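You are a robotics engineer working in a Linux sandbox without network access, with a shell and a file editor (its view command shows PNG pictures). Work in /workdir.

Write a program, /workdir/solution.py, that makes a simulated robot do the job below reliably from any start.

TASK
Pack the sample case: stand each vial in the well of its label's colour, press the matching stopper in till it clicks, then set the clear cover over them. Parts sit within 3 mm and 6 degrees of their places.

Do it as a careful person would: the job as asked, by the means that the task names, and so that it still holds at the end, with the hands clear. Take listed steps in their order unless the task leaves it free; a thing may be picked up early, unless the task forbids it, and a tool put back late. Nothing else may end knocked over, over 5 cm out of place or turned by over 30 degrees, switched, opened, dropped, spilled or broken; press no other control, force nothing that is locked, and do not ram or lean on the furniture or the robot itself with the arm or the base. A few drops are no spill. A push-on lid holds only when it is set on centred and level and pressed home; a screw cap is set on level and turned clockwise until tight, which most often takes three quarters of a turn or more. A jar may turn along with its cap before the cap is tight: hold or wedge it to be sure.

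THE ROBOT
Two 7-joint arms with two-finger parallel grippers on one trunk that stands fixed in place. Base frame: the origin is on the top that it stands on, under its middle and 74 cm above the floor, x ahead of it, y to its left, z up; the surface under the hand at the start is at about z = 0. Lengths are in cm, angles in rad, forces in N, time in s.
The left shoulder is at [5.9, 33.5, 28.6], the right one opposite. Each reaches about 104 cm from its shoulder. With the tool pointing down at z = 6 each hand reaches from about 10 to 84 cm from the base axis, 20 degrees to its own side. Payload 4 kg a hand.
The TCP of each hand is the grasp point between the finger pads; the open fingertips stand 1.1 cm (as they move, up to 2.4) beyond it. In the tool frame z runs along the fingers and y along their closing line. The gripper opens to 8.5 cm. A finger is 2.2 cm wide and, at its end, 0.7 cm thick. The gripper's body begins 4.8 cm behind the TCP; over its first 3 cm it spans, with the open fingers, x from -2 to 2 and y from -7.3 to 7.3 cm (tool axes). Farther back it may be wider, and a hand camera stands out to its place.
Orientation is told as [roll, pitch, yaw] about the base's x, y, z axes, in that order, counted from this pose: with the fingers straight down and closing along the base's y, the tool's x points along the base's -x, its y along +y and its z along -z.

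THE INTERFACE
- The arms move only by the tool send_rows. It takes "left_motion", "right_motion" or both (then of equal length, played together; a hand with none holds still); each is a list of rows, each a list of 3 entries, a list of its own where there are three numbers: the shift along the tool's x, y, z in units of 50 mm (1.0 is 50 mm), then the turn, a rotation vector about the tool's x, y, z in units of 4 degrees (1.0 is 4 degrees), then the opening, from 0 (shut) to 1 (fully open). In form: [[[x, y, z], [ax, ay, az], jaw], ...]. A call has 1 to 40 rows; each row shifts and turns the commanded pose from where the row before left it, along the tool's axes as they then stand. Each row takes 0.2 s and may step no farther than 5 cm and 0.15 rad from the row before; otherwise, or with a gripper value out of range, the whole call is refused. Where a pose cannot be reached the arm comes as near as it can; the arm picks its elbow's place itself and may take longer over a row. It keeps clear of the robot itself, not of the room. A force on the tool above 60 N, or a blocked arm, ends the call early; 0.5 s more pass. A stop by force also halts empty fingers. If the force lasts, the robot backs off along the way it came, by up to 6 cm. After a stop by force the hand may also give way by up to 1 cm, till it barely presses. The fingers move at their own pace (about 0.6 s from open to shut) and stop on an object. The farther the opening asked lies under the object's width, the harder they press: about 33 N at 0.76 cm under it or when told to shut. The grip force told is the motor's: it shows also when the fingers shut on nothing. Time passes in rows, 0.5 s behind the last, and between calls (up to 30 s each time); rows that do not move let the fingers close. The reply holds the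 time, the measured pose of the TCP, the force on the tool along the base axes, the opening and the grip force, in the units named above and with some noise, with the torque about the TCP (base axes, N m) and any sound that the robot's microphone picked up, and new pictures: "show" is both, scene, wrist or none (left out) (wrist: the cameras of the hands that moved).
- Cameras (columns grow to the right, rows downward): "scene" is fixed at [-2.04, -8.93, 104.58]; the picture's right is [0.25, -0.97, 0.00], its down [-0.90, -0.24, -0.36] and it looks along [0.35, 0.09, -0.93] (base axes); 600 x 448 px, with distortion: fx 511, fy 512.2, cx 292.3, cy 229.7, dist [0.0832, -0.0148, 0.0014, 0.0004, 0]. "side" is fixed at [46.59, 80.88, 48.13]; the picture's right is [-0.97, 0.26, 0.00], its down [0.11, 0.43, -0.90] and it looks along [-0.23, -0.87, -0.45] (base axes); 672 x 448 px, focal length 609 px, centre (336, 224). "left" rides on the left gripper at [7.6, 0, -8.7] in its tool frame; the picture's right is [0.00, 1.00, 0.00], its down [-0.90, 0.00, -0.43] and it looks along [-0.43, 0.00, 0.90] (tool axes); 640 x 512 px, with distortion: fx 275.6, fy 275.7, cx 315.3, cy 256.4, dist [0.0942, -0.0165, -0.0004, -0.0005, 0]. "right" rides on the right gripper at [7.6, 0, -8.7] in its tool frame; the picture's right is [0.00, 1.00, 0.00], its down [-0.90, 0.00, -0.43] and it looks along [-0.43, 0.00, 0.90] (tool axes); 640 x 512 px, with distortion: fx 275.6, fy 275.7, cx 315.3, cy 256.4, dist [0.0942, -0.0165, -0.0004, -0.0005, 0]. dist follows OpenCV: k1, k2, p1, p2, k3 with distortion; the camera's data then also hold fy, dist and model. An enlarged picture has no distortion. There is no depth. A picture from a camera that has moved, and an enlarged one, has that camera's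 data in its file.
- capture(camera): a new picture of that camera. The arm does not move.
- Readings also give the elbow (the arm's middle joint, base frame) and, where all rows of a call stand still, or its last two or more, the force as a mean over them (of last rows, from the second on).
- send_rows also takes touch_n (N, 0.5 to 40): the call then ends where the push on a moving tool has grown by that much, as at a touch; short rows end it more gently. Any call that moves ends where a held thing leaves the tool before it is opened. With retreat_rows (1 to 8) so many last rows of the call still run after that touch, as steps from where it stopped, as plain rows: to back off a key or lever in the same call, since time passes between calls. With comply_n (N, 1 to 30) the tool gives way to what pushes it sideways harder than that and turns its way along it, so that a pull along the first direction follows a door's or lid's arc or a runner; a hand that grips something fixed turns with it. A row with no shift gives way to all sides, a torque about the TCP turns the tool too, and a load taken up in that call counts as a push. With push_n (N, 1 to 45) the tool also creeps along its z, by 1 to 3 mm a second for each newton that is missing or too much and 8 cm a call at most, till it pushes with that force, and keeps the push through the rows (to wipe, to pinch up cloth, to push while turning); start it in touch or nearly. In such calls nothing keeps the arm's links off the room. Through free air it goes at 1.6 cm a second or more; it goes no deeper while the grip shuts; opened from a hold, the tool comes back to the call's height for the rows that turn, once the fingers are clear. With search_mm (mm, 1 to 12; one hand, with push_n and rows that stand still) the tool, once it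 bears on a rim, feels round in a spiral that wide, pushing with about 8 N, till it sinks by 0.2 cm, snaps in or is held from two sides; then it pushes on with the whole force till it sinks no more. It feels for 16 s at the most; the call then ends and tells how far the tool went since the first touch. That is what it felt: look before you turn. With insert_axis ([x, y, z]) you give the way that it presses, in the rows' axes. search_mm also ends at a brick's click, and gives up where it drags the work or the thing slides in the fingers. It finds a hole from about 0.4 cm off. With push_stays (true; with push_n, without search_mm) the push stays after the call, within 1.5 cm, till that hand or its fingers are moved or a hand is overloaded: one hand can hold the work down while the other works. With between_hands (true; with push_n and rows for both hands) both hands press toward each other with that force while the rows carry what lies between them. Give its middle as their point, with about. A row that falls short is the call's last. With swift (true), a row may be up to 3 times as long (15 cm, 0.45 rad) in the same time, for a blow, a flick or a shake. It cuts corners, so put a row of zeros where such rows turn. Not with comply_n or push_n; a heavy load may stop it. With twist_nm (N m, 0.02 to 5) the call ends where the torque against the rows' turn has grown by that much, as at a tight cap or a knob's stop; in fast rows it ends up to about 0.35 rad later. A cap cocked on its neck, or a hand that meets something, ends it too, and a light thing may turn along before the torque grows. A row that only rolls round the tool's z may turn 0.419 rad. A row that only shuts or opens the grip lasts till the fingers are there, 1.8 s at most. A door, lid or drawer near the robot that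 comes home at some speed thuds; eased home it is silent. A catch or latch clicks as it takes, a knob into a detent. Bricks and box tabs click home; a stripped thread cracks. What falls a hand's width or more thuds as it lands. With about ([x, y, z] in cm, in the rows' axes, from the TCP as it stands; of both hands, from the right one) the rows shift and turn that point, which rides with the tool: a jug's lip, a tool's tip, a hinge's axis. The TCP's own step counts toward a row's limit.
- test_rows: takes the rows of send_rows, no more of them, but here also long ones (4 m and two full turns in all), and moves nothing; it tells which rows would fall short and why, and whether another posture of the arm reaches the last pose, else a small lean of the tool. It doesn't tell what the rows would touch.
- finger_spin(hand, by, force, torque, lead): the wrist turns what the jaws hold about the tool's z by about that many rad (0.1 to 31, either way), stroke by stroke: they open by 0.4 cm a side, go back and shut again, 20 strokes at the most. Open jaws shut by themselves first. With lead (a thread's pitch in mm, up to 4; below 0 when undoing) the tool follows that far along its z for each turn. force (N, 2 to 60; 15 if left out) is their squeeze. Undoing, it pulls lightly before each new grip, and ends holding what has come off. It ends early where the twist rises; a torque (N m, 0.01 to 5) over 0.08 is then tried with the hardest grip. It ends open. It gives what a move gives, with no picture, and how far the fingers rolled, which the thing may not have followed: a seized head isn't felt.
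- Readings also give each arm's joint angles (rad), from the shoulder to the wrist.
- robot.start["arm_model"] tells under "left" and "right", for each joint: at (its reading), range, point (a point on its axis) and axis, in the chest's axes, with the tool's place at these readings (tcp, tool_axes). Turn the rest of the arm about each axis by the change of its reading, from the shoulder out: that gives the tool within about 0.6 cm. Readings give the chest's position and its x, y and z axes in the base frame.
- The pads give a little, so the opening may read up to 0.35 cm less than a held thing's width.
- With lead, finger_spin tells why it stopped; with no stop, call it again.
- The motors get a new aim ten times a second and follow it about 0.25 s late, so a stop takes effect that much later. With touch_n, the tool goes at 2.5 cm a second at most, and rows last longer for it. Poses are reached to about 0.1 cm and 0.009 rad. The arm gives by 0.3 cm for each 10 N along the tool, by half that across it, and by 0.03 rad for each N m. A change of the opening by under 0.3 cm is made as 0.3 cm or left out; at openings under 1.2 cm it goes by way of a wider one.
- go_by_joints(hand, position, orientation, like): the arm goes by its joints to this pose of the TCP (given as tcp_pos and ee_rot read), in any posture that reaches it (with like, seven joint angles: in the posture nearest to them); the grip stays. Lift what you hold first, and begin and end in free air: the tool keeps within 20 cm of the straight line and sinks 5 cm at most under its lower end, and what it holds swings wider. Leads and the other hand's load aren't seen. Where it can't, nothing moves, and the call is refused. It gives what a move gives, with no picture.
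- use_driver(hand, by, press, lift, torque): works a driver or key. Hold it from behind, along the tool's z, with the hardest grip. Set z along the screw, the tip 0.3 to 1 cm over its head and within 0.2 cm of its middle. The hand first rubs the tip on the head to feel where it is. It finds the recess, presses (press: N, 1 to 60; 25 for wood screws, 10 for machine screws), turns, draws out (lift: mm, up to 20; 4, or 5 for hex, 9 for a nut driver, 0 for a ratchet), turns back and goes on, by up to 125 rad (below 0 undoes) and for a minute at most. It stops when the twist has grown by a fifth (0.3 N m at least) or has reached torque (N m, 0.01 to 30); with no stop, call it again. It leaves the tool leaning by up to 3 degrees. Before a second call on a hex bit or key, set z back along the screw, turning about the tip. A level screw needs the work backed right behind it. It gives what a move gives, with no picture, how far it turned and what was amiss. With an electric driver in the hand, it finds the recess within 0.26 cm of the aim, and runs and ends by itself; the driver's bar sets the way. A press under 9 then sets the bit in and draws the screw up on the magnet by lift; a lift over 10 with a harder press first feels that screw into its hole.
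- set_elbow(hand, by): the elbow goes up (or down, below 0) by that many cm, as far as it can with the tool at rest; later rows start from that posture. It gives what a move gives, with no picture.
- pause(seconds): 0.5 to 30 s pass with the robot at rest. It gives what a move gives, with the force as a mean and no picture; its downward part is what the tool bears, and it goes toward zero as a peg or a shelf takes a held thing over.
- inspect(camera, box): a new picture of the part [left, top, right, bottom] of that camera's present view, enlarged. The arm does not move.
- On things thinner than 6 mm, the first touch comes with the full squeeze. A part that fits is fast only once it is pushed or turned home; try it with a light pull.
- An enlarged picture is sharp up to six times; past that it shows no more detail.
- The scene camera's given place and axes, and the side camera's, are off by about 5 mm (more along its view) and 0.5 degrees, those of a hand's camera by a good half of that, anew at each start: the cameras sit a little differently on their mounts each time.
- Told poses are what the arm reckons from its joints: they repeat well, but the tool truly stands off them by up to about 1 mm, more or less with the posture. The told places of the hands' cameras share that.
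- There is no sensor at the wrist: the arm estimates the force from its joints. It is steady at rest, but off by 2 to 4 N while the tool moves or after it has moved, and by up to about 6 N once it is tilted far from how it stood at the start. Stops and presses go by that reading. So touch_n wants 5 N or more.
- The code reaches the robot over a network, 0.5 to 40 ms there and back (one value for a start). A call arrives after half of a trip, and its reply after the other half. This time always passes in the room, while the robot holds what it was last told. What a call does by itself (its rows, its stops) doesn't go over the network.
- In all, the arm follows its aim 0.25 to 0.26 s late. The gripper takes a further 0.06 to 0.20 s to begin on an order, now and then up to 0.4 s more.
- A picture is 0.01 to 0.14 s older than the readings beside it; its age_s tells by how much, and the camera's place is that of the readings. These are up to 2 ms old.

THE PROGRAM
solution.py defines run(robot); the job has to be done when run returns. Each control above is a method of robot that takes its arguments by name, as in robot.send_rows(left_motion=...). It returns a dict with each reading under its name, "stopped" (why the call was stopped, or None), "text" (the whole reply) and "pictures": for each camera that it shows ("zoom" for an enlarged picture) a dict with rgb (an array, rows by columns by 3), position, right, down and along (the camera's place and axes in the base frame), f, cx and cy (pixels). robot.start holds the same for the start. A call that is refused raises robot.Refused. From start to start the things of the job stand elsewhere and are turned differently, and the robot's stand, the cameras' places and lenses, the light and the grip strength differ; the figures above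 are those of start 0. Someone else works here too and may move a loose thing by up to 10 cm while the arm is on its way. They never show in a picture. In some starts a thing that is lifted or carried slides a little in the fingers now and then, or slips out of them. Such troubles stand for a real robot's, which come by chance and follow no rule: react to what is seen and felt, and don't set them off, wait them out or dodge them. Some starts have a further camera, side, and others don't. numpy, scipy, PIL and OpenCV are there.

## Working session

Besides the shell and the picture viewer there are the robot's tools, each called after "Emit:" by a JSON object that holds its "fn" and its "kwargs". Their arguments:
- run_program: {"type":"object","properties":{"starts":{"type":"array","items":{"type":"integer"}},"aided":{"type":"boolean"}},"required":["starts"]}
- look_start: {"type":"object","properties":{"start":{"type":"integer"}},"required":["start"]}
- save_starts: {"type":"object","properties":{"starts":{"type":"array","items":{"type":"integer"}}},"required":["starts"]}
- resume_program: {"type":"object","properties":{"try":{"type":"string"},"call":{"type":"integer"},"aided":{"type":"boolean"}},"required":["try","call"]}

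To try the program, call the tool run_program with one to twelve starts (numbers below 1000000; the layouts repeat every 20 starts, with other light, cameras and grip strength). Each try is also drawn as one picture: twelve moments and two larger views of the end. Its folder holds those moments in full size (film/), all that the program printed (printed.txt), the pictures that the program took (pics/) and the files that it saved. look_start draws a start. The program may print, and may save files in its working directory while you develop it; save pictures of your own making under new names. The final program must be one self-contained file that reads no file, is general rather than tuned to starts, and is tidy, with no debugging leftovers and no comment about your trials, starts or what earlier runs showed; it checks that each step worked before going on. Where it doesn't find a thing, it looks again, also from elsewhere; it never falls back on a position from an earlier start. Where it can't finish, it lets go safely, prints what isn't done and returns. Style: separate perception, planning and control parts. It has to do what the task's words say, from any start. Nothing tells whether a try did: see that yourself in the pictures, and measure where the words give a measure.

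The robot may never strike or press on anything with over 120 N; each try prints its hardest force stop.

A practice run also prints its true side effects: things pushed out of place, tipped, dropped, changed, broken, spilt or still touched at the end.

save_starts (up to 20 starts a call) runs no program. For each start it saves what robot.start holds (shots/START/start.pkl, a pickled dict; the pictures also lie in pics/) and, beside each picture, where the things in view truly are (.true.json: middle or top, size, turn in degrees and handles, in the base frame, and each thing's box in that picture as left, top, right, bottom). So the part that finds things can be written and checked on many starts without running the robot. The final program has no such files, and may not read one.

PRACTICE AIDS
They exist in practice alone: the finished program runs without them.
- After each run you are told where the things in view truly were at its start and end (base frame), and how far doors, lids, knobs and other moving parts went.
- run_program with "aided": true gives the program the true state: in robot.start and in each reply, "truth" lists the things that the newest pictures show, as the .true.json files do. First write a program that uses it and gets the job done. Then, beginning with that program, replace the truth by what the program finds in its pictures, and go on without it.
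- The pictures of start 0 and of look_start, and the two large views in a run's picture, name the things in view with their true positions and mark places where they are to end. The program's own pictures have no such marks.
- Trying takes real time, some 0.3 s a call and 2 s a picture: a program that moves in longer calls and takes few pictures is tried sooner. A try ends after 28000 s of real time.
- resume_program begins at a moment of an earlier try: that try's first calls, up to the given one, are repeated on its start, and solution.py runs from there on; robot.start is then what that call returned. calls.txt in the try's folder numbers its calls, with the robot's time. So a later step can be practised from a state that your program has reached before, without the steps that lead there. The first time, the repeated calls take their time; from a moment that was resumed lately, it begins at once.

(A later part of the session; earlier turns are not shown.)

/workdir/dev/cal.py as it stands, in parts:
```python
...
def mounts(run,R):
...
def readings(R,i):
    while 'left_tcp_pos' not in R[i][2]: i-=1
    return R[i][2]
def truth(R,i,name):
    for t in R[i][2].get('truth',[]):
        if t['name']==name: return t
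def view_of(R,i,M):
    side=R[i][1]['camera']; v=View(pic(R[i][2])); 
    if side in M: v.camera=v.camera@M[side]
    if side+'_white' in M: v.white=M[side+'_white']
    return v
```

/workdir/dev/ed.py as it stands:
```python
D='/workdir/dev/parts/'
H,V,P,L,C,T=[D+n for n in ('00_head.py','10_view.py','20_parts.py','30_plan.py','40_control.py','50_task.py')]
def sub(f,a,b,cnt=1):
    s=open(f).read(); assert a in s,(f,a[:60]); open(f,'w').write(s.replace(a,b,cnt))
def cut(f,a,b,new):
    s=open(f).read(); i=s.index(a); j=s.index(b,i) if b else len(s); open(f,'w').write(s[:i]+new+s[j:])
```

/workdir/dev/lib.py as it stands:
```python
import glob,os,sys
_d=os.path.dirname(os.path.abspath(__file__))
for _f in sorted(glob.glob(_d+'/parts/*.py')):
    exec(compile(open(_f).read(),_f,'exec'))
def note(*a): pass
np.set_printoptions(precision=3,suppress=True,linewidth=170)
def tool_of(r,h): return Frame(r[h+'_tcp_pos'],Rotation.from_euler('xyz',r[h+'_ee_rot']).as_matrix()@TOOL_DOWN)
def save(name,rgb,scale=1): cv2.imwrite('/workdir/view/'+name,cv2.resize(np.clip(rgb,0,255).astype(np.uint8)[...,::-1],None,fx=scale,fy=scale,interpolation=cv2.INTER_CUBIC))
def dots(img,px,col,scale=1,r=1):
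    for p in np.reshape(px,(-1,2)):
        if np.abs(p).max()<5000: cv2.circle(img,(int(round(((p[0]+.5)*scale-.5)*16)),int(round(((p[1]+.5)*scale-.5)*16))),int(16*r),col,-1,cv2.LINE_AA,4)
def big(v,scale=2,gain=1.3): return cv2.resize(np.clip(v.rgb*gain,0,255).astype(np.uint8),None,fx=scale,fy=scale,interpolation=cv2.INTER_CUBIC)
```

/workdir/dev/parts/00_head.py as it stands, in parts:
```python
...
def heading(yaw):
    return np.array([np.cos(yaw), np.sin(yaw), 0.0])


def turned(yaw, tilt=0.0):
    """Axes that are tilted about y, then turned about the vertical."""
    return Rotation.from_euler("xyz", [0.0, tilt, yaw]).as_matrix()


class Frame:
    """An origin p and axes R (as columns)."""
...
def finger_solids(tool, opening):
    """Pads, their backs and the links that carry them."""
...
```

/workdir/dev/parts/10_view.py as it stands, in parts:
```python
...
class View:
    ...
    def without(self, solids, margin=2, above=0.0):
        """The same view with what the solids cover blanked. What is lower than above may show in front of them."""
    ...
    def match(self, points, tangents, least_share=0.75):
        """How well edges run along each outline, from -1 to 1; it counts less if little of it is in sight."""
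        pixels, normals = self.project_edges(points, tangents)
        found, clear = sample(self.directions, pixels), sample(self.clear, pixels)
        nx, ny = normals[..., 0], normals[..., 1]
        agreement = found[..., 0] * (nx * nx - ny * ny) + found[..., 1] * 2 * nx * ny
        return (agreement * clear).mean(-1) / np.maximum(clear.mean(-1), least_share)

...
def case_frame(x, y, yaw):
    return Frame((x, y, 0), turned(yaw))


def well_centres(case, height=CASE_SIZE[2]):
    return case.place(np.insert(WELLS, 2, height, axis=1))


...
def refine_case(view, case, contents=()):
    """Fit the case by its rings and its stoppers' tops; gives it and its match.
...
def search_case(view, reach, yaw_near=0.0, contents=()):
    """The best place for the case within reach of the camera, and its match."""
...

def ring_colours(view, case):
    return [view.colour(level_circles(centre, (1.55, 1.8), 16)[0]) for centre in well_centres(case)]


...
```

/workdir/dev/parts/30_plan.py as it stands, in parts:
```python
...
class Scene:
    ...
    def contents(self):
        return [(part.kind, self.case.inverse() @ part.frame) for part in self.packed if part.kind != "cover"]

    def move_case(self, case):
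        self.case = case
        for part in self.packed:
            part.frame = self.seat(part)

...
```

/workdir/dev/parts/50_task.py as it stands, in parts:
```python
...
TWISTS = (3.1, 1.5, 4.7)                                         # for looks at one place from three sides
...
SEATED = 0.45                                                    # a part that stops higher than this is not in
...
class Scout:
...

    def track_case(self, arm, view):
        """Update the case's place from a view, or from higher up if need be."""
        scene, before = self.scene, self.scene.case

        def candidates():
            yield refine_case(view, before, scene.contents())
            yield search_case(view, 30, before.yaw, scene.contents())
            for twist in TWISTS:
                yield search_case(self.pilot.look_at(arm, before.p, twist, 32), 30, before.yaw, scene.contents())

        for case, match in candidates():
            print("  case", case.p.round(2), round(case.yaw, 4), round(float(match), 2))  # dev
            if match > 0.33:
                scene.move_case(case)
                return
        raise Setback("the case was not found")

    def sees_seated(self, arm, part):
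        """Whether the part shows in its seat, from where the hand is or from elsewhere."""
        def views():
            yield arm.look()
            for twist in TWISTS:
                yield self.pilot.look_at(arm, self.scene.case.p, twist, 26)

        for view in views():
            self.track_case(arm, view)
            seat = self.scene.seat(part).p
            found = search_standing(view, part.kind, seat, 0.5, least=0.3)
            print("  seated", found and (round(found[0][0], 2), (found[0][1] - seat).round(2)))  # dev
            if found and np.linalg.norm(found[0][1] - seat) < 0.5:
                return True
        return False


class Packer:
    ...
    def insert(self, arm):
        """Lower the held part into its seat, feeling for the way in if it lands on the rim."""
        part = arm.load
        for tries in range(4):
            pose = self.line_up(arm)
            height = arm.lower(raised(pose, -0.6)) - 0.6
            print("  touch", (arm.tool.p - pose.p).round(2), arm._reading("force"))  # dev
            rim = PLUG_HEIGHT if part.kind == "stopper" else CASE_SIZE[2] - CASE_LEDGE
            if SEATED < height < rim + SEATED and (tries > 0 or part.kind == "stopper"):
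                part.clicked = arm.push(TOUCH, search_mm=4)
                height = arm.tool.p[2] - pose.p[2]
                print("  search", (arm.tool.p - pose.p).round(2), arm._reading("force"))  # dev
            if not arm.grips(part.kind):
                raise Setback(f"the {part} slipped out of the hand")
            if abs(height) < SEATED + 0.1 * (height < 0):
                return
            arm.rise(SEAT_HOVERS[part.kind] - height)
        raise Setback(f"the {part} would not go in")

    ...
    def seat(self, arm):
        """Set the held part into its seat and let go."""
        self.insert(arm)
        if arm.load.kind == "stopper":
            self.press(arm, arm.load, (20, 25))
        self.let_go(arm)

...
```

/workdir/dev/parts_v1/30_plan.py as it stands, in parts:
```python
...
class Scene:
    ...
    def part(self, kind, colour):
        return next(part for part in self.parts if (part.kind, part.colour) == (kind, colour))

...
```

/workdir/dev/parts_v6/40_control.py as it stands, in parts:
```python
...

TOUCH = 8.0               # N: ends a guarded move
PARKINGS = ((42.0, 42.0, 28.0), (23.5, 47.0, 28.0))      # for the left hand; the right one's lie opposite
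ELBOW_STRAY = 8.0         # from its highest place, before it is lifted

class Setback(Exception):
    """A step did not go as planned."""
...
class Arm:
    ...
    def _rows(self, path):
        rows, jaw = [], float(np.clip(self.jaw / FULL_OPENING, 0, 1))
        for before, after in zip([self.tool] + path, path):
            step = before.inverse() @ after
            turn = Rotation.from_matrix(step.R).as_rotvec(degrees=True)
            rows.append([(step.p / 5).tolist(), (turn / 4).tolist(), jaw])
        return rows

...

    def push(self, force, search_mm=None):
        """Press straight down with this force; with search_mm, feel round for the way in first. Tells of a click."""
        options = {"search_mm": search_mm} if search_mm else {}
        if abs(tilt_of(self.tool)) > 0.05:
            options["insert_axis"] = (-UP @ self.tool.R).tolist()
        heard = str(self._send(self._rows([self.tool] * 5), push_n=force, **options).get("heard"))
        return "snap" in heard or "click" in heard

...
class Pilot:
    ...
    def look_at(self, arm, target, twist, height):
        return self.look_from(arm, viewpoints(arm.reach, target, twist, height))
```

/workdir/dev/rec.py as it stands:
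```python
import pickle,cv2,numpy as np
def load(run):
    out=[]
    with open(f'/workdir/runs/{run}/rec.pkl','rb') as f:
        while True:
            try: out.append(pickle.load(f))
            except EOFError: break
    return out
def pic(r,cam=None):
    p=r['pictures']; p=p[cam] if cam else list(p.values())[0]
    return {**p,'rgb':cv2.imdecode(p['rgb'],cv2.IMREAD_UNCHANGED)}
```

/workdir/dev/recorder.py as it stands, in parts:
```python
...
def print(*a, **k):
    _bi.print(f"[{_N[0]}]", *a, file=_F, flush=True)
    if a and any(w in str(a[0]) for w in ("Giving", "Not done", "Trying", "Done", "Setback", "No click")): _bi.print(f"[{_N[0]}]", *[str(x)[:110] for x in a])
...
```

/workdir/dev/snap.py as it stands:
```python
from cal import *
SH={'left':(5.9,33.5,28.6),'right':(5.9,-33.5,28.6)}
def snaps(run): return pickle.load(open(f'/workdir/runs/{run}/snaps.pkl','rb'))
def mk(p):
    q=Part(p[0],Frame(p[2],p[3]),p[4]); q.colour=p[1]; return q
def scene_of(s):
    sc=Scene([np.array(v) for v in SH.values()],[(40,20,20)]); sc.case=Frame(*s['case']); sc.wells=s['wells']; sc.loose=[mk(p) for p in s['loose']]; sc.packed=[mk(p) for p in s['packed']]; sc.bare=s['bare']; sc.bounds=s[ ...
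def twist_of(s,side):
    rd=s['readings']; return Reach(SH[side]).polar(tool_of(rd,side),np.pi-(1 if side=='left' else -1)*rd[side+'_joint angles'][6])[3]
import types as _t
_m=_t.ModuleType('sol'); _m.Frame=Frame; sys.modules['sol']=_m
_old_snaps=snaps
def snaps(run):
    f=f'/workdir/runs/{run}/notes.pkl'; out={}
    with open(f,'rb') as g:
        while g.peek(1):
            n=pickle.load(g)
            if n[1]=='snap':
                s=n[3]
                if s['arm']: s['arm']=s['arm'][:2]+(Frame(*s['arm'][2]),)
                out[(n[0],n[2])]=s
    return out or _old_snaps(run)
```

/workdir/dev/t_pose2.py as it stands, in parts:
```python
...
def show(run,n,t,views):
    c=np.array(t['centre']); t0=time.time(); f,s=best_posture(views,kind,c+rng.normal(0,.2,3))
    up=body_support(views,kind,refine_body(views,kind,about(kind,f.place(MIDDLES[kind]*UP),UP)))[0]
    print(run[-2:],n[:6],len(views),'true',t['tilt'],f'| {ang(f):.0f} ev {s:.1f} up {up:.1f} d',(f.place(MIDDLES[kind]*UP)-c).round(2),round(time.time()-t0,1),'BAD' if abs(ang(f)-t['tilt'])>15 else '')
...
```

```bash
cd /workdir; awk -F'[][]' '$2>=358' runs/020_start37/log.txt | sed -e 's/array//g; s/  */ /g' | cut -c1-170; ls runs/020_start37/film; python3 - <<'E'
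import sys; sys.path.insert(0,'dev')
from cal import *
R=load('020_start37')
for i in range(366,397):
    n,kw,r=R[i]
    if isinstance(r,dict):
        t=[(x.get('name'),x.get('middle'),x.get('turned', x.get('turn'))) for x in r.get('truth',[]) if 'cover' in str(x.get('name')) or 'case' in str(x.get('name'))] if r.get('truth') and r.get('pictures') else ''
        print(i,n,r.get('clock'),r.get('right_tcp_pos'),r.get('right_opening'),r.get('right_force'),t)
E
```

```text
[359] case [34.19 -3.5 0. ] -0.6813 0.78
[359] seated (0.79, ([ 0.05, -0.06, 0. ]))
[359] clear cover 505.2 0.1
[364] locate [ 46.18 -38.18 0.36] 0.95 1
[366] locate [ 46.13 -38.18 0.27] 0.96 2
[367] grasp right [ 46.13 -38.18 10.47] 3.07 0.0 3.0 0.01
[369] grip 2.2 (([ 0.04, -0.01, -0.08, -0.02]), 0.93)
[371] stopped: stopped in row 4 (right hand): the held thing left the tool; the commanded pose is now the measured one
[371] Setback: the right arm was stopped on its way.
[375] look right [ 42. -32. 21.] 3.1 0.0 1
[378] found cover [ 46.18 -38.22 0.44] 1.493 []
[378] clear cover 526.0 0.19
[381] locate [ 46.22 -38.17 0.36] 0.96 1
[383] locate [ 46.23 -38.11 0.21] 0.98 2
[384] grasp right [ 46.23 -38.11 10.41] 1.49 0.0 3.0 -0.01
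[386] grip 2.2 (([ 0.05, -0.12, -0.11, -0.03]), 0.96)
[390] grip 2.2 (([ 0.02, 0.06, -0.04, -0.01]), 0.98)
[390] cover 0.004
[390] case [34.18 -3.45 0. ] -0.6763 0.72
[391] touch [ 0.04 -0.01 -0.03] [1.5, -1.9, -0.5]
[394] case [34.18 -3.48 0. ] -0.6769 0.72
[394] seated (0.86, ([ 0.03, -0.01, 0. ]))
[396] Done: the case is packed and covered.
00_0s.png
01_27s.png
02_59s.png
03_84s.png
04_110s.png
05_142s.png
06_170s.png
07_224s.png
08_281s.png
09_359s.png
10_446s.png
11_550s.png
366 capture None None None None [('sample case', None, None), ('case cover', None, None)]
367 send_rows 516.4 [46.11, -38.18, 10.48] 3.6 [-0.4, 1.4, 1.6] 
368 send_rows 517.9 [46.1, -38.18, 10.47] 2.2 [0.1, 0.5, 2.3] 
369 inspect None None None None [('sample case', None, None), ('case cover', None, None)]
370 test_rows None None None None 
371 send_rows 519.1 [46.1, -38.19, 18.28] 0.0 [-0.2, 0.2, -1.5] 
372 send_rows 520.6 [46.1, -38.18, 18.3] 3.6 [-0.6, -1.4, -1.8] 
373 test_rows None None None None 
374 send_rows 522.6 [42.04, -32.28, 21.01] 8.53 [1.2, -2.0, -0.6] 
375 capture None None None None [('sample case', None, None), ('case cover', None, None)]
376 test_rows None None None None 
377 send_rows 526.0 [40.31, -43.64, 20.95] 8.53 [-0.6, 0.0, 1.3] 
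378 capture None None None None [('sample case', None, None), ('case cover', None, None)]
379 test_rows None None None None 
380 send_rows 529.0 [46.18, -38.3, 15.14] 3.64 [1.3, 1.5, -0.6] 
381 capture None None None None [('sample case', None, None), ('case cover', None, None)]
382 send_rows 530.8 [46.3, -38.12, 13.0] 3.64 [1.5, -1.2, 1.9] 
383 capture None None None None [('sample case', None, None), ('case cover', None, None)]
384 send_rows 532.8 [46.21, -38.11, 10.4] 3.64 [1.4, -0.9, 2.8] 
385 send_rows 534.3 [46.17, -38.1, 10.41] 2.2 [-0.4, -0.8, 2.4] 
386 inspect None None None None [('sample case', None, None), ('case cover', None, None)]
387 test_rows None None None None 
388 send_rows 538.6 [34.31, -3.56, 18.91] 2.2 [0.2, 0.2, -0.4] 
389 capture None None None None [('sample case', None, None), ('case cover', None, None)]
390 inspect None None None None [('sample case', None, None), ('case cover', None, None)]
391 send_rows 543.0 [34.18, -3.47, 11.22] 2.2 [1.5, -1.9, -0.5] 
392 send_rows 544.5 [34.15, -3.51, 11.2] 3.64 [2.3, -1.8, 0.0] 
393 send_rows 546.1 [34.16, -3.5, 16.22] 3.64 [-0.5, -1.5, -0.9] 
394 capture None None None None [('sample case', None, None), ('case cover', None, None)]
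395 test_rows None None None None 
396 send_rows 549.9 [41.97, -42.04, 28.0] 3.64 [0.7, 1.3, -1.6] 
```

View /workdir/runs/020_start37/film.png

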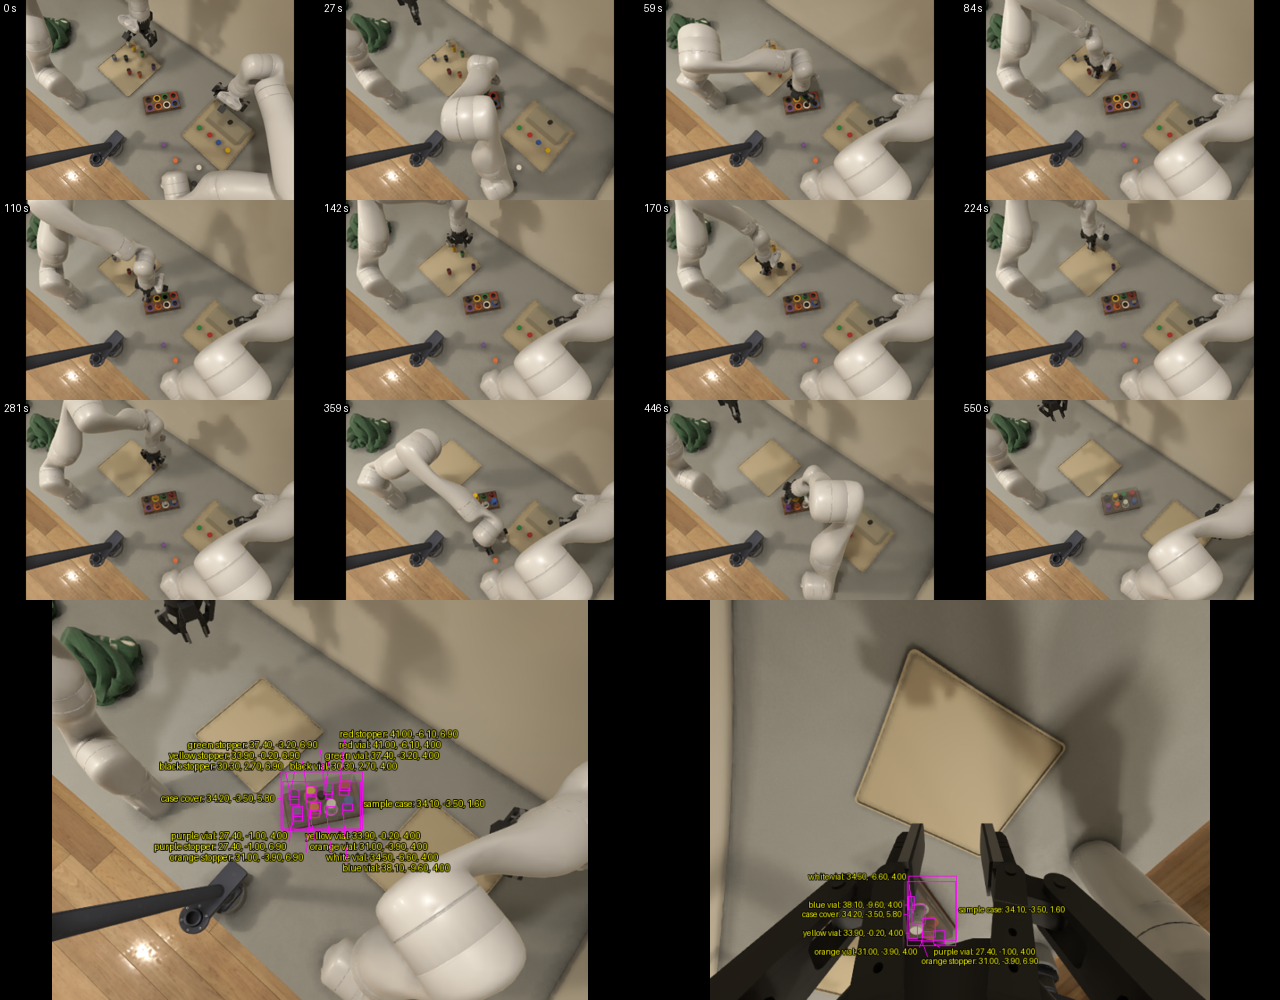

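```bash
cd /workdir; python3 dev/stats.py 020 10 | cut -c1-170; grep -E "case \[|stopper [0-9]|vial [0-9]" runs/020_start37/log.txt | awk '{ $1=$1; print }' | cut -c1-48 | awk 'NR>0' | paste - - - | cut -c1-150 | head -20
```

```text
020_start22 pushes {20: 8, 25: 2} min seated 0.56 case 0.63 locate 0.69 elbow 3
020_start25 pushes {20: 8, 25: 4} min seated 0.66 case 0.68 locate 0.67 elbow 4
020_start28 pushes {20: 8, 25: 4} min seated 0.57 case 0.61 locate 0.77 elbow 8
020_start30 pushes {20: 8, 25: 3} min seated 0.49 case 0.69 locate 0.59 elbow 3
     [192] white stopper grip 0.02,0.02,-0.03,0.01 0.28 | -0.19,-0.09,-0.05,0.01 0.57
     [281] Setback: the black stopper is not where it was.
020_start37 pushes {20: 8, 25: 1} min seated 0 case 0.32 locate 0.66 elbow 3
     [128] red vial touch [ 0.01 -0.04  1.81] [-0.3, -0.7, 1
     [134] red vial touch [ 0.03 -0.    1.78] [0.7, 0.7, -0.
     [135] red vial search [-0.32  0.98  0.01] [-6.2, -4.1, 
     [159] yellow vial touch [0.02 0.04 2.07] [1.1, 1.1, -0.3]
     [165] yellow vial touch [0.   0.08 2.03] [-0.5, -1.2, 0.2]
     [166] yellow vial search [-0.32  0.61  0.05] [1.4, 0.9, 1.
     [182] white vial touch [-0.01  0.07  2.05] [-1.7, -0.5, 2
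     [371] clear cover stopped: stopped in row 4 (right hand): the held thing left the tool; the commanded pose is now the measured one
     [371] Setback: the right arm was stopped on its way.
020_start39 pushes {20: 8, 25: 1} min seated 0.49 case 0.52 locate 0.72 elbow 8
[48] orange vial 77.0 0.03	[60] case [34.58 -4.18 0. ] -0.7006 0.91	[64] case [34.57 -4.18 0. ] -0.7008 0.9
[64] black vial 95.8 0.01	[76] case [34.58 -4.18 0. ] -0.7007 0.9	[80] case [34.55 -4.18 0. ] -0.7009 0.89
[80] blue vial 116.5 0.01	[93] case [34.62 -4.15 0. ] -0.7005 0.91	[97] case [34.63 -4.15 0. ] -0.7021 0.9
[97] green vial 138.2 0.18	[111] case [34.59 -4.14 0. ] -0.7014 0.9	[115] case [34.58 -4.18 0. ] -0.7022 0.89
[115] red vial 162.8 0.04	[127] case [34.58 -4.13 0. ] -0.7023 0.89	[133] case [34.6 -4.13 0. ] -0.7021 0.9
[138] case [34.58 -4.06 0. ] -0.7092 0.34	[142] case [34.58 -4.09 0. ] -0.6842 0.43	[146] case [34.5 -4.09 0. ] -0.6822 0.41
[146] yellow vial 214.3 0.12	[158] case [34.48 -4.06 0. ] -0.6795 0.37	[164] case [34.48 -4.06 0. ] -0.6778 0.37
[169] case [34.49 -4.08 0. ] -0.6797 0.38	[169] white vial 248.5 0.02	[181] case [34.53 -4.09 0. ] -0.6814 0.34
[187] case [34.52 -4.08 0. ] -0.6811 0.32	[187] case [34.19 -3.48 0. ] -0.68 0.8	[191] case [34.19 -3.49 0. ] -0.68 0.75
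[191] purple vial 276.1 0.05	[203] case [34.17 -3.5 0. ] -0.6802 0.86	[207] case [34.16 -3.51 0. ] -0.6811 0.82
[207] yellow stopper 295.4 0.04	[222] case [34.18 -3.47 0. ] -0.6754 0.9	[227] case [34.19 -3.46 0. ] -0.6765 0.91
[227] blue stopper 322.0 0.08	[240] case [34.15 -3.48 0. ] -0.6755 0.93	[245] case [34.17 -3.47 0. ] -0.6749 0.9
[245] purple stopper 346.6 1.04	[261] case [34.15 -3.51 0. ] -0.6809 0.8	[266] case [34.16 -3.5 0. ] -0.6808 0.82
[266] green stopper 378.1 1.02	[279] case [34.18 -3.47 0. ] -0.6809 0.81	[284] case [34.17 -3.47 0. ] -0.6808 0.8
[284] white stopper 400.5 2.3	[298] case [34.14 -3.51 0. ] -0.6735 0.86	[303] case [34.14 -3.52 0. ] -0.6734 0.84
[303] black stopper 426.7 2.52	[316] case [34.23 -3.42 0. ] -0.6744 0.79	[322] case [34.22 -3.45 0. ] -0.6805 0.83
[322] red stopper 455.5 2.69	[337] case [34.22 -3.45 0. ] -0.6811 0.81	[342] case [34.19 -3.43 0. ] -0.6792 0.8
[342] orange stopper 483.8 2.57	[354] case [34.18 -3.49 0. ] -0.6816 0.77	[359] case [34.19 -3.5 0. ] -0.6813 0.78
[390] case [34.18 -3.45 0. ] -0.6763 0.72	[394] case [34.18 -3.48 0. ] -0.6769 0.72	
```

```bash
cd /workdir; awk -F'[][]' '$2>=115 && $2<=192' runs/020_start37/log.txt | grep -v -E "locate|elbow|->" | sed -e 's/array//g; s/  */ /g' | cut -c1-230; python3 - <<'E'
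import sys; sys.path.insert(0,'dev')
from cal import *
R=load('020_start37')
for i in range(120,147):
    n,kw,r=R[i]
    if isinstance(r,dict) and r.get('truth') and r.get('pictures'):
        t=[{k:v for k,v in x.items() if k not in('box','size','handles','name')} for x in r['truth'] if x['name'] in('red vial','sample case')]
        print(i,n,t)
E
```

```text
[115] case [34.58 -4.18 0. ] -0.7022 0.89
[115] seated (0.73, ([ 0.02, 0.01, -0.01]))
[115] red vial 162.8 0.04
[121] grasp left [36.75 21.64 5.73] 1.92 0.0 3.0 0.07
[123] grip 2.4 (([ 0.06, 0.03, -0.11, -0. ]), 0.79)
[127] grip 2.4 (([-0.02, 0.02, 0. , -0. ]), 0.75)
[127] case [34.58 -4.13 0. ] -0.7023 0.89
[128] touch [ 0.01 -0.04 1.81] [-0.3, -0.7, 1.6]
[133] grip 2.4 (([-0.03, -0. , 0. , 0. ]), 0.76)
[133] case [34.6 -4.13 0. ] -0.7021 0.9
[134] touch [ 0.03 -0. 1.78] [0.7, 0.7, -0.2]
[135] search [-0.32 0.98 0.01] [-6.2, -4.1, 9.2]
[138] case [34.58 -4.06 0. ] -0.7092 0.34
[138] seated []
[142] case [34.58 -4.09 0. ] -0.6842 0.43
[142] seated (0.69, ([-0.37, 0.35, -0. ]))
[146] case [34.5 -4.09 0. ] -0.6822 0.41
[146] seated (0.38, ([-0.27, 0.25, -0. ]))
[146] yellow vial 214.3 0.12
[152] grasp left [49.9 29.77 5.69] 2.09 0.0 1.49 -0.07
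[154] grip 2.36 (([ 0.08, 0.02, -0.14, 0. ]), 0.75)
[158] grip 2.36 (([-0.01, -0. , -0.05, -0. ]), 0.67)
[158] case [34.48 -4.06 0. ] -0.6795 0.37
[159] touch [0.02 0.04 2.07] [1.1, 1.1, -0.3]
[164] grip 2.36 (([-0.02, 0.01, 0.01, 0. ]), 0.66)
[164] case [34.48 -4.06 0. ] -0.6778 0.37
[165] touch [0. 0.08 2.03] [-0.5, -1.2, 0.2]
[166] stopped: stopped in row 5 (left hand): it sank and bears again, or is held from two sides; the commanded pose is now the measured one
[166] search [-0.32 0.61 0.05] [1.4, 0.9, 1.7]
[169] case [34.49 -4.08 0. ] -0.6797 0.38
[169] seated (0.58, ([-0.16, -0.37, -0.03]))
[169] white vial 248.5 0.02
[175] grasp left [50.44 34.49 5.75] 2.62 0.0 3.0 0.02
[177] grip 2.4 (([ 0.05, 0.06, -0.09, -0. ]), 0.71)
[181] grip 2.4 (([-0.02, -0. , 0.01, -0. ]), 0.69)
[181] case [34.53 -4.09 0. ] -0.6814 0.34
[182] touch [-0.01 0.07 2.05] [-1.7, -0.5, 2.1]
[187] grip 2.4 (([-0. , 0. , -0.02, -0. ]), 0.69)
[187] case [34.52 -4.08 0. ] -0.6811 0.32
[187] case [34.19 -3.48 0. ] -0.68 0.8
[188] touch [-0.01 -0.01 0.07] [0.7, -1.6, 2.7]
[191] case [34.19 -3.49 0. ] -0.68 0.75
[191] seated (0.58, ([ 0.36, -0.1 , 0.02]))
[191] purple vial 276.1 0.05
120 capture [{'centre': [34.5, -4.1, 1.6], 'yaw': -40.0, 'tilt': 0, 'foot_top_z': [0.0, 3.2]}, {'centre': [36.7, 21.7, 3.2], 'yaw': 40.0, 'tilt': 0, 'foot_top_z': [0.4, 5.9]}]
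123 inspect [{'centre': [34.5, -4.1, 1.6], 'yaw': -40.0, 'tilt': 0, 'foot_top_z': [0.0, 3.2]}, {'centre': [36.8, 21.6, 3.2], 'yaw': 40.0, 'tilt': 1, 'foot_top_z': [0.4, 5.9]}]
126 capture [{'centre': [34.5, -4.1, 1.6], 'yaw': -40.0, 'tilt': 0, 'foot_top_z': [0.0, 3.2]}, {'centre': [41.4, -6.9, 10.1], 'yaw': -70.0, 'tilt': 1, 'foot_top_z': [7.3, 12.9]}]
127 inspect [{'centre': [34.5, -4.1, 1.6], 'yaw': -40.0, 'tilt': 0, 'foot_top_z': [0.0, 3.2]}, {'centre': [41.4, -6.9, 10.1], 'yaw': -70.0, 'tilt': 1, 'foot_top_z': [7.3, 12.9]}]
132 capture [{'centre': [34.5, -4.1, 1.6], 'yaw': -40.0, 'tilt': 0, 'foot_top_z': [0.0, 3.2]}, {'centre': [41.3, -6.9, 10.2], 'yaw': -72.0, 'tilt': 1, 'foot_top_z': [7.4, 12.9]}]
133 inspect [{'centre': [34.5, -4.1, 1.6], 'yaw': -40.0, 'tilt': 0, 'foot_top_z': [0.0, 3.2]}, {'centre': [41.3, -6.9, 10.2], 'yaw': -72.0, 'tilt': 1, 'foot_top_z': [7.4, 12.9]}]
138 capture [{'centre': [34.1, -3.5, 1.6], 'yaw': -39.0, 'tilt': 0, 'foot_top_z': [0.0, 3.2]}, {'centre': [41.0, -6.1, 4.0], 'yaw': -72.0, 'tilt': 0, 'foot_top_z': [1.2, 6.7]}]
142 capture [{'centre': [34.1, -3.5, 1.6], 'yaw': -39.0, 'tilt': 0, 'foot_top_z': [0.0, 3.2]}, {'centre': [41.0, -6.1, 4.0], 'yaw': -72.0, 'tilt': 0, 'foot_top_z': [1.2, 6.7]}]
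146 capture [{'centre': [34.1, -3.5, 1.6], 'yaw': -39.0, 'tilt': 0, 'foot_top_z': [0.0, 3.2]}, {'centre': [41.0, -6.1, 4.0], 'yaw': -72.0, 'tilt': 0, 'foot_top_z': [1.2, 6.7]}]
```

```bash
cd /workdir; python3 - <<'E'
import glob,re,os
import numpy as np
num=lambda s:[float(x) for x in re.findall(r'-?\d+\.?\d*',s)]
allm=[];low=[];tou=[];seat=[]
for d in sorted(glob.glob('runs/01[1-9]*')+glob.glob('runs/02*')):
    f=d+'/log.txt'
    if not os.path.exists(f): continue
    cur=''
    for l in open(f):
        if re.match(r'\[\d+\] \w+ (vial|stopper|cover) \d',l): cur=l.split()[2]
        if re.match(r'\[\d+\]\s+case \[',l):
            v=num(l); allm.append(v[-1])
            if v[-1]<0.58: low.append((os.path.basename(d),int(v[0]),v[-1]))
        if re.match(r'\[\d+\]\s+touch \[',l):
            v=num(l)
            if abs(v[3])>.35: tou.append((os.path.basename(d),int(v[0]),cur,v[3]))
        if re.match(r'\[\d+\]\s+seated ',l):
            v=num(l)
            if len(v)<3 or v[1]<0.45 or np.hypot(v[2],v[3])>0.25: seat.append((os.path.basename(d),int(v[0]),cur,v[1:4]))
print(len(allm),np.histogram(allm,np.arange(0.2,1.01,0.05))[0]); print(low); print(tou); print(seat)
E
```

```text
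1788 [  0   1   5  18  17   1  10   8  22  36  69 172 281 486 456 206]
[('011_start8', 362, 0.5), ('011_start8', 366, 0.54), ('012_start15', 152, 0.33), ('012_start15', 159, 0.29), ('012_start15', 313, 0.42), ('012_start15', 352, 0.37), ('012_start15', 358, 0.38), ('012_start15', 364, 0.39), ('012_start15', 370, 0.38), ('012_start15', 402, 0.43), ('012_start15', 408, 0.41), ('012_start15', 415, 0.43), ('012_start15', 422, 0.42), ('012_start15', 455, 0.37), ('012_start15', 461, 0.38), ('012_start15', 467, 0.37), ('012_start15', 473, 0.38), ('012_start15', 518, 0.36), ('012_start15', 524, 0.36), ('012_start15', 530, 0.37), ('012_start15', 536, 0.38), ('012_start15', 592, 0.42), ('012_start15', 598, 0.42), ('012_start15', 605, 0.42), ('012_start15', 612, 0.42), ('012_start15', 647, 0.4), ('012_start15', 653, 0.38), ('012_start15', 659, 0.38), ('012_start15', 665, 0.41), ('012_start15', 703, 0.43), ('012_start15', 709, 0.43), ('012_start15', 716, 0.43), ('012_start15', 723, 0.44), ('012_start15', 780, 0.35), ('012_start15', 785, 0.31), ('014_start0', 661, 0.53), ('014_start0', 665, 0.55), ('015_start58', 611, 0.57), ('016_start72', 345, 0.49), ('016_start72', 349, 0.52), ('017_start98', 505, 0.54), ('017_start98', 509, 0.56), ('018_start61', 641, 0.57), ('018_start70', 608, 0.51), ('018_start70', 612, 0.51), ('019_start64', 611, 0.53), ('019_start64', 615, 0.54), ('019_start84', 519, 0.57), ('020_start37', 138, 0.34), ('020_start37', 142, 0.43), ('020_start37', 146, 0.41), ('020_start37', 158, 0.37), ('020_start37', 164, 0.37), ('020_start37', 169, 0.38), ('020_start37', 181, 0.34), ('020_start37', 187, 0.32), ('020_start39', 354, 0.52), ('020_start39', 358, 0.55)]
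[('011_start7', 61, 'vial', 1.72), ('011_start7', 67, 'vial', 1.81), ('011_start7', 102, 'vial', 1.75), ('012_start15', 140, 'vial', 1.6), ('012_start15', 146, 'vial', 1.49), ('012_start15', 153, 'vial', 1.89), ('012_start15', 160, 'vial', 1.47), ('012_start15', 229, 'vial', 4.37), ('012_start15', 235, 'vial', 4.35), ('012_start15', 241, 'vial', 4.35), ('012_start15', 247, 'vial', 4.36), ('012_start15', 294, 'vial', 1.41), ('012_start15', 300, 'vial', 0.93), ('012_start15', 307, 'vial', 0.98), ('012_start15', 314, 'vial', 1.99), ('012_start15', 353, 'vial', 4.39), ('012_start15', 359, 'vial', 4.34), ('012_start15', 365, 'vial', 4.37), ('012_start15', 371, 'vial', 4.39), ('012_start15', 403, 'vial', 2.02), ('012_start15', 409, 'vial', 1.96), ('012_start15', 416, 'vial', 2.0), ('012_start15', 423, 'vial', 2.0), ('012_start15', 456, 'vial', 4.35), ('012_start15', 462, 'vial', 4.4), ('012_start15', 468, 'vial', 4.38), ('012_start15', 474, 'vial', 4.33), ('012_start15', 519, 'vial', 4.4), ('012_start15', 525, 'vial', 4.38), ('012_start15', 531, 'vial', 4.36), ('012_start15', 537, 'vial', 4.35), ('012_start15', 593, 'vial', 2.01), ('012_start15', 599, 'vial', 1.97), ('012_start15', 606, 'vial', 1.99), ('012_start15', 613, 'vial', 2.0), ('012_start15', 648, 'vial', 4.14), ('012_start15', 654, 'vial', 4.1), ('012_start15', 660, 'vial', 4.13), ('012_start15', 666, 'vial', 4.1), ('012_start15', 704, 'vial', 2.02), ('012_start15', 710, 'vial', 2.01), ('012_start15', 717, 'vial', 2.01), ('012_start15', 724, 'vial', 2.0), ('012_start15', 761, 'vial', 0.94), ('012_start15', 767, 'vial', 0.97), ('012_start15', 774, 'vial', 0.92), ('012_start15', 781, 'vial', 1.99), ('012_start15', 798, 'vial', 4.43), ('012_start15', 804, 'vial', 4.36), ('012_start15', 810, 'vial', 4.35), ('012_start15',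 816, 'vial', 4.42), ('012_start15', 857, 'vial', 4.39), ('012_start15', 863, 'vial', 4.45), ('012_start15', 869, 'vial', 4.43), ('012_start15', 875, 'vial', 4.41), ('012_start15', 916, 'vial', 4.37), ('012_start15', 922, 'vial', 4.37), ('012_start15', 928, 'vial', 4.41), ('012_start15', 934, 'vial', 4.41), ('012_start15', 975, 'vial', 4.36), ('012_start15', 981, 'vial', 4.4), ('012_start15', 987, 'vial', 4.39), ('012_start15', 993, 'vial', 4.38), ('012_start15', 1418, 'stopper', -0.59), ('012_start15', 1424, 'stopper', -0.63), ('012_start15', 1430, 'stopper', -0.59), ('012_start15', 1436, 'stopper', -0.6), ('012_start15', 1474, 'stopper', -0.62), ('012_start15', 1480, 'stopper', -0.66), ('012_start15', 1486, 'stopper', -0.58), ('012_start15', 1492, 'stopper', -0.7), ('012_start3', 498, 'stopper', -0.6), ('012_start3', 504, 'stopper', -0.56), ('012_start3', 510, 'stopper', -0.68), ('012_start3', 516, 'stopper', -0.6), ('012_start3', 573, 'stopper', -0.52), ('014_start12', 111, 'vial', 1.82), ('016_start76', 141, 'vial', 1.73), ('020_start37', 128, 'vial', 1.81), ('020_start37', 134, 'vial', 1.78), ('020_start37', 159, 'vial', 2.07), ('020_start37', 165, 'vial', 2.03), ('020_start37', 182, 'vial', 2.05)]
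[('011_start2', 176, 'vial', [0.66, -0.24, 0.12]), ('012_start15', 101, 'vial', [0.36, 0.25, 0.04]), ('012_start3', 385, 'stopper', [0.42, 0.06, 0.05]), ('012_start3', 578, 'stopper', []), ('012_start3', 581, 'stopper', [0.74, 0.28, -0.3]), ('014_start1', 195, 'vial', [0.68, 0.09, 0.35]), ('015_start41', 141, 'vial', [0.38, 0.01, -0.07]), ('015_start55', 207, 'vial', [0.57, 0.06, -0.33]), ('018_start61', 188, 'vial', [0.68, -0.22, -0.28]), ('018_start95', 199, 'vial', [0.51, -0.09, 0.27]), ('019_start25', 73, 'vial', [0.64, -0.13, 0.25]), ('020_start25', 212, 'stopper', [0.74, -0.21, 0.14]), ('020_start28', 143, 'vial', [0.57, 0.15, -0.24]), ('020_start37', 138, 'vial', []), ('020_start37', 142, 'vial', [0.69, -0.37, 0.35]), ('020_start37', 146, 'vial', [0.38, -0.27, 0.25]), ('020_start37', 169, 'vial', [0.58, -0.16, -0.37]), ('020_start37', 191, 'vial', [0.58, 0.36, -0.1])]
```

```bash
cd /workdir/dev; python3 - <<'E'
from ed import *
cut(T,"    def track_case(self, arm, view):","    def sees_seated(",'''    def track_case(self, arm, view):
        """Update the case's place from a view, or from higher up if need be."""
        scene, before = self.scene, self.scene.case
        for view in chain([view], (self.pilot.look_at(arm, before.p, twist, 32) for twist in TWISTS)):
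            case, match = follow_case(view, before, scene.contents())
            print("  case", case.p.round(2), round(case.yaw, 4), round(float(match), 2))  # dev
            if match > 0.38:
                scene.move_case(case)
                return
        raise Setback("the case was not found")

''')
sub(V,'''def ring_colours(view, case):''','''def follow_case(view, case, contents):
    """The case and its match: about where it was, unless it fits clearly better elsewhere."""
    near = refine_case(view, case, contents)
    if near[1] > 0.7:
        return near
    anywhere = search_case(view, 30, case.yaw, contents)
    return anywhere if anywhere[1] > near[1] + 0.1 else near


def ring_colours(view, case):''')
E
cat cal.py; cat rec.py; sed -n 1,30p t_case.py
```

```text
import os,pickle
from rec import *
from lib import *
def mounts(run,R):
    f=f'/workdir/runs/{run}/mounts.pkl'
    if os.path.exists(f): d=pickle.load(open(f,'rb')); return {k:Frame(*v) for k,v in d.items()}
    out={}
    if os.path.exists(f'/workdir/runs/{run}/notes.pkl'):
        with open(f'/workdir/runs/{run}/notes.pkl','rb') as g:
            while g.peek(1):
                n=pickle.load(g)
                if n[1] in ('left','right'): out[n[1]]=Frame(n[2],n[3]); out[n[1]+'_white']=n[4]
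        return out
    for side in ('left','right'):
        idx=[i for i,(n,k,r) in enumerate(R) if n=='capture' and k['camera']==side][:3]
        views=[View(pic(R[i][2])) for i in idx]
        cases=[search_case(views[0],30)]; cases+= [search_case(v,30,cases[0].yaw) for v in views[1:]]
        out[side]=calibrate(views,cases)[0]
    pickle.dump({k:(v.p,v.R) for k,v in out.items()},open(f,'wb')); return out
def readings(R,i):
    while 'left_tcp_pos' not in R[i][2]: i-=1
    return R[i][2]
def truth(R,i,name):
    for t in R[i][2].get('truth',[]):
        if t['name']==name: return t
def view_of(R,i,M):
    side=R[i][1]['camera']; v=View(pic(R[i][2])); 
    if side in M: v.camera=v.camera@M[side]
    if side+'_white' in M: v.white=M[side+'_white']
    return v
import pickle,cv2,numpy as np
def load(run):
    out=[]
    with open(f'/workdir/runs/{run}/rec.pkl','rb') as f:
        while True:
            try: out.append(pickle.load(f))
            except EOFError: break
    return out
def pic(r,cam=None):
    p=r['pictures']; p=p[cam] if cam else list(p.values())[0]
    return {**p,'rgb':cv2.imdecode(p['rgb'],cv2.IMREAD_UNCHANGED)}
from lib import *
import pickle,json,time
for s in range(20):
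    d=pickle.load(open(f'shots/{s}/start.pkl','rb'))
    T={t['name']:t for f in glob.glob(f'shots/{s}/pics/*.true.json') for t in json.load(open(f))['things']}
    t0=time.time(); v=View(d['pictures']['scene']); c=search_case(v,70)
    t=T['sample case']; print(s,(c.p[:2]-t['centre'][:2]).round(2),round(np.degrees(wrap(c.yaw-np.radians(t['yaw']),np.pi)),1),round(float(case_match(v,c)),2),round(v.grain,3),round(time.time()-t0,1))
```

```bash
cd /workdir; cat > solution.py <<'E'
import numpy as np
def run(robot):
    s=robot.start; print(s['left_tcp_pos'],s['left_force'])
    still=[[[0,0,0],[0,0,0],0]]*5
    for f in (10,14):
        r=robot.send_rows(left_motion=still,push_n=f); print(f,r['left_tcp_pos'],r['left_force'],r['stopped'],r.get('clock'))
        if r['left_tcp_pos'][2]<s['left_tcp_pos'][2]-1: break
E
```

```text
(no output)
```

Emit:
{"fn": "resume_program", "kwargs": {"try": "020_start37", "call": 128, "aided": true}}

```text
start 37: the program ran to its end; ended at 182 s after 1 calls; force stops 0; side effects: vial red is still touched; picture: runs/021_start37/film.png
truly, at the start (base frame, cm): sample case middle [34.6, -4.2, 1.6], turned -40.0 degrees; black vial middle [42.0, 28.7, 3.2], turned 130.0 degrees; yellow vial middle [49.9, 29.7, 3.2], turned -137.0 degrees; green vial middle [50.3, 23.4, 3.2], turned -123.0 degrees; red vial middle [36.7, 21.7, 3.2], turned 40.0 degrees; purple vial middle [47.9, 12.8, 3.2], turned -49.0 degrees; orange vial middle [39.1, 15.7, 3.2], turned -113.0 degrees; white vial middle [50.4, 34.5, 3.2], turned -31.0 degrees; blue vial middle [37.8, 34.2, 3.2], turned -108.0 degrees; case cover middle [46.2, -38.2, 5.0], turned -94.0 degrees; black stopper middle [12.5, -42.2, 1.0], turned -24.0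 degrees; yellow stopper middle [35.8, -45.9, 1.4], turned -94.0 degrees; green stopper middle [36.2, -28.4, 1.4], turned 50.0 degrees; red stopper middle [36.6, -34.7, 1.4], turned -94.0 degrees; purple stopper middle [17.3, -19.3, 1.0], turned 0.0 degrees; orange stopper middle [15.0, -28.7, 1.0], turned -71.0 degrees
truly, at the end (base frame, cm): sample case middle [34.6, -4.2, 1.6], turned -40.0 degrees; black vial middle [30.7, 2.1, 4.0], turned 50.0 degrees; yellow vial middle [49.9, 29.7, 3.2], turned -137.0 degrees; green vial middle [37.8, -3.8, 4.0], turned 97.0 degrees; red vial middle [41.4, -6.9, 4.6], turned -71.0 degrees; purple vial middle [47.9, 12.8, 3.2], turned -49.0 degrees; orange vial middle [31.3, -4.4, 4.0], turned -74.0 degrees; white vial middle [50.4, 34.5, 3.2], turned -31.0 degrees; blue vial middle [38.3, -10.4, 4.0], turned -18.0 degrees; case cover middle [46.2, -38.2, 5.0], turned -94.0 degrees; black stopper middle [12.5, -42.2, 1.0], turned -24.0 degrees; yellow stopper middle [35.8, -45.9, 1.4], turned -94.0 degrees; green stopper middle [36.2, -28.4, 1.4], turned 50.0 degrees; red stopper middle [36.6, -34.7, 1.4], turned -94.0 degrees; purple stopper middle [17.3, -19.3, 1.0], turned 0.0 degrees; orange stopper middle [15.0, -28.7, 1.0], turned -71.0 degrees
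[41.38, -6.88, 8.38] [-0.3, -0.7, 1.6]
10 [41.35, -6.86, 7.23] [0.3, -0.2, 0.1] None 181.8
```

```bash
cd /workdir/dev; python3 - <<'E'
from ed import *
sub(T,'''        """Lower the held part into its seat, feeling for the way in if it lands on the rim."""''','''        """Lower the held part into its seat. If it catches on the rim, nudge it in or feel for the way in."""''')
sub(T,'''            if SEATED < height < rim + SEATED and (tries > 0 or part.kind == "stopper"):
                part.clicked = arm.push(TOUCH, search_mm=4)
''','''            if SEATED < height < rim + SEATED:
                feel = tries > 1 or part.kind == "stopper"
                part.clicked = arm.push(TOUCH, search_mm=4) if feel else arm.push(NUDGE, rows=13)
''')
sub(C,'''    def push(self, force, search_mm=None):''','''    def push(self, force, rows=5, search_mm=None):''')
sub(C,'''self._rows([self.tool] * 5), push_n=force''','''self._rows([self.tool] * rows), push_n=force''')
sub(C,'''TOUCH = 8.0               # N: ends a guarded move
''','''TOUCH = 8.0               # N: ends a guarded move
NUDGE = 10.0              # N: slides a part over the lip of its seat
''')
E
cat > t_follow.py <<'E'
from snap import *
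import time,re as RE
for run,calls in (('020_start37',(138,142,146,158,169,181)),('016_start72',(345,349)),('020_start39',(354,358)),('018_start70',(608,612))):
    R=load(run); M=mounts(run,R); S=snaps(run)
    for c in calls:
        i=c
        while R[i][0]!='capture': i-=1
        key=max(k for k in S if k[0]<=i and k[1]=='choose'); sc=scene_of(S[key])
        side=R[i][1]['camera']; rd=readings(R,i); v=view_of(R,i,M).without(finger_solids(tool_of(rd,side),rd[side+'_opening']))
        t=time.time(); near=refine_case(v,sc.case,sc.contents()); any_=search_case(v,30,sc.case.yaw,sc.contents())
        print(run,c,near[0].p[:2].round(2),round(near[0].yaw,3),round(near[1],2),'|',any_[0].p[:2].round(2),round(any_[0].yaw,3),round(any_[1],2),truth(R,i,'sample case')['centre'],round(time.time()-t,1))
E
python3 t_follow.py
```

```text
020_start37 138 [34.54 -4.15] -0.699 0.34 | [30.61 -0.57] -0.678 0.82 [34.1, -3.5, 1.6] 0.1
020_start37 142 [34.65 -4.12] -0.683 0.4 | [34.18 -3.51] -0.679 0.85 [34.1, -3.5, 1.6] 0.1
020_start37 146 [34.5  -4.09] -0.684 0.42 | [34.17 -3.48] -0.679 0.88 [34.1, -3.5, 1.6] 0.1
020_start37 158 [34.48 -4.06] -0.68 0.33 | [34.15 -3.48] -0.679 0.84 [34.1, -3.5, 1.6] 0.1
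020_start37 169 [34.49 -4.08] -0.68 0.37 | [34.15 -3.5 ] -0.679 0.86 [34.1, -3.5, 1.6] 0.1
020_start37 181 [34.53 -4.09] -0.681 0.32 | [34.19 -3.48] -0.68 0.74 [34.1, -3.5, 1.6] 0.1
016_start72 345 [27.83 -9.8 ] 0.701 0.49 | [27.83 -9.8 ] 0.701 0.49 [27.7, -9.7, 1.6] 0.1
016_start72 349 [27.85 -9.77] 0.7 0.52 | [27.85 -9.77] 0.7 0.52 [27.7, -9.7, 1.6] 0.1
020_start39 354 [25.86  5.19] 0.451 0.52 | [25.86  5.19] 0.451 0.51 [25.9, 5.3, 1.6] 0.1
020_start39 358 [25.88  5.18] 0.451 0.55 | [25.88  5.18] 0.451 0.54 [25.9, 5.3, 1.6] 0.1
018_start70 608 [38.77 -7.82] -0.17 0.51 | [39.57 -3.29] -1.742 0.4 [38.8, -7.9, 1.6] 0.1
018_start70 612 [38.78 -7.8 ] -0.169 0.51 | [38.78 -7.8 ] -0.17 0.51 [38.8, -7.9, 1.6] 0.1
```

```bash
cd /workdir/dev; python3 - <<'E'
from ed import *
cut(T,"    def track_case(self, arm, view):","    def sees_seated(",'''    def track_case(self, arm, view):
        """Update the case's place from a close view; if it has moved, from higher up, where all its wells show."""
        before, contents = self.scene.case, self.scene.contents()
        case, match, moved = follow_case(view, before, contents)
        print("  case", case.p.round(2), round(case.yaw, 4), moved, round(float(match), 2))  # dev
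        if match > 0.33 and not moved:
            self.scene.move_case(case)
            return
        for twist in TWISTS:
            case, match, _ = follow_case(self.pilot.look_at(arm, before.p, twist, 32), before, contents)
            print("  case", case.p.round(2), round(case.yaw, 4), _, round(float(match), 2))  # dev
            if match > 0.45:
                self.scene.move_case(case)
                return
        raise Setback("the case was not found")

''')
cut(V,"def follow_case(","def ring_colours(",'''def follow_case(view, case, contents):
    """Find the case again: about where it was, unless it fits clearly better elsewhere.

    Gives it, its match and whether it has moved.
    """
    near, match = refine_case(view, case, contents)
    if match < 0.7:
        elsewhere, better = search_case(view, 30, case.yaw, contents)
        if better > match + 0.12:
            return elsewhere, better, True
    return near, match, False


''')
E
cat > t_follow.py <<'E'
from snap import *
import time,re as RE
num=lambda s:[float(x) for x in RE.findall(r'-?\d+\.?\d*',s)]
rng=np.random.default_rng(0); cnt=Counter()
for d in sorted(glob.glob('/workdir/runs/01[6-9]*')+glob.glob('/workdir/runs/020*')):
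    run=os.path.basename(d)
    if run=='020_start37': continue
    L=[num(l) for l in open(d+'/log.txt') if RE.match(r'\[\d+\]\s+case \[',l)]
    R=load(run); M=mounts(run,R); S=snaps(run)
    for v_ in L:
        if v_[-1]>0.72 and rng.random()>0.15: continue
        i=int(v_[0])
        while R[i][0]!='capture': i-=1
        key=max(k for k in S if k[0]<=i and k[1]=='choose'); sc=scene_of(S[key]); true=case_frame(v_[1],v_[2],v_[4])
        side=R[i][1]['camera']; rd=readings(R,i); v=view_of(R,i,M).without(finger_solids(tool_of(rd,side),rd[side+'_opening']))
        c,m,moved=follow_case(v,true,sc.contents()); cnt['still',moved]+=1
        if moved: print('false alarm',run,i,v_[-1],m,(c.p-true.p).round(1))
        for k in range(3):
            off=rng.choice([0.4,0.6,0.8,1.2,3,6])*heading(rng.uniform(0,7)); was=Frame(true.p+off,turned(true.yaw+rng.normal(0,.02)))
            c,m,moved=follow_case(v,was,sc.contents()); err=np.abs(well_centres(c)-well_centres(true)).max()
            res='high' if moved or m<=.33 else 'ok' if err<0.15 else 'WRONG'; cnt[res]+=1
            if res=='WRONG': print(run,i,v_[-1],off.round(1),round(m,2),round(err,2))
print(cnt)
E
timeout 550 python3 t_follow.py | tail -40
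```

```text
019_start84 167 0.91 [-0.4 -0.5  0. ] 0.37 0.59
Counter({'high': 582, ('still', False): 211, 'ok': 50, 'WRONG': 1})
```

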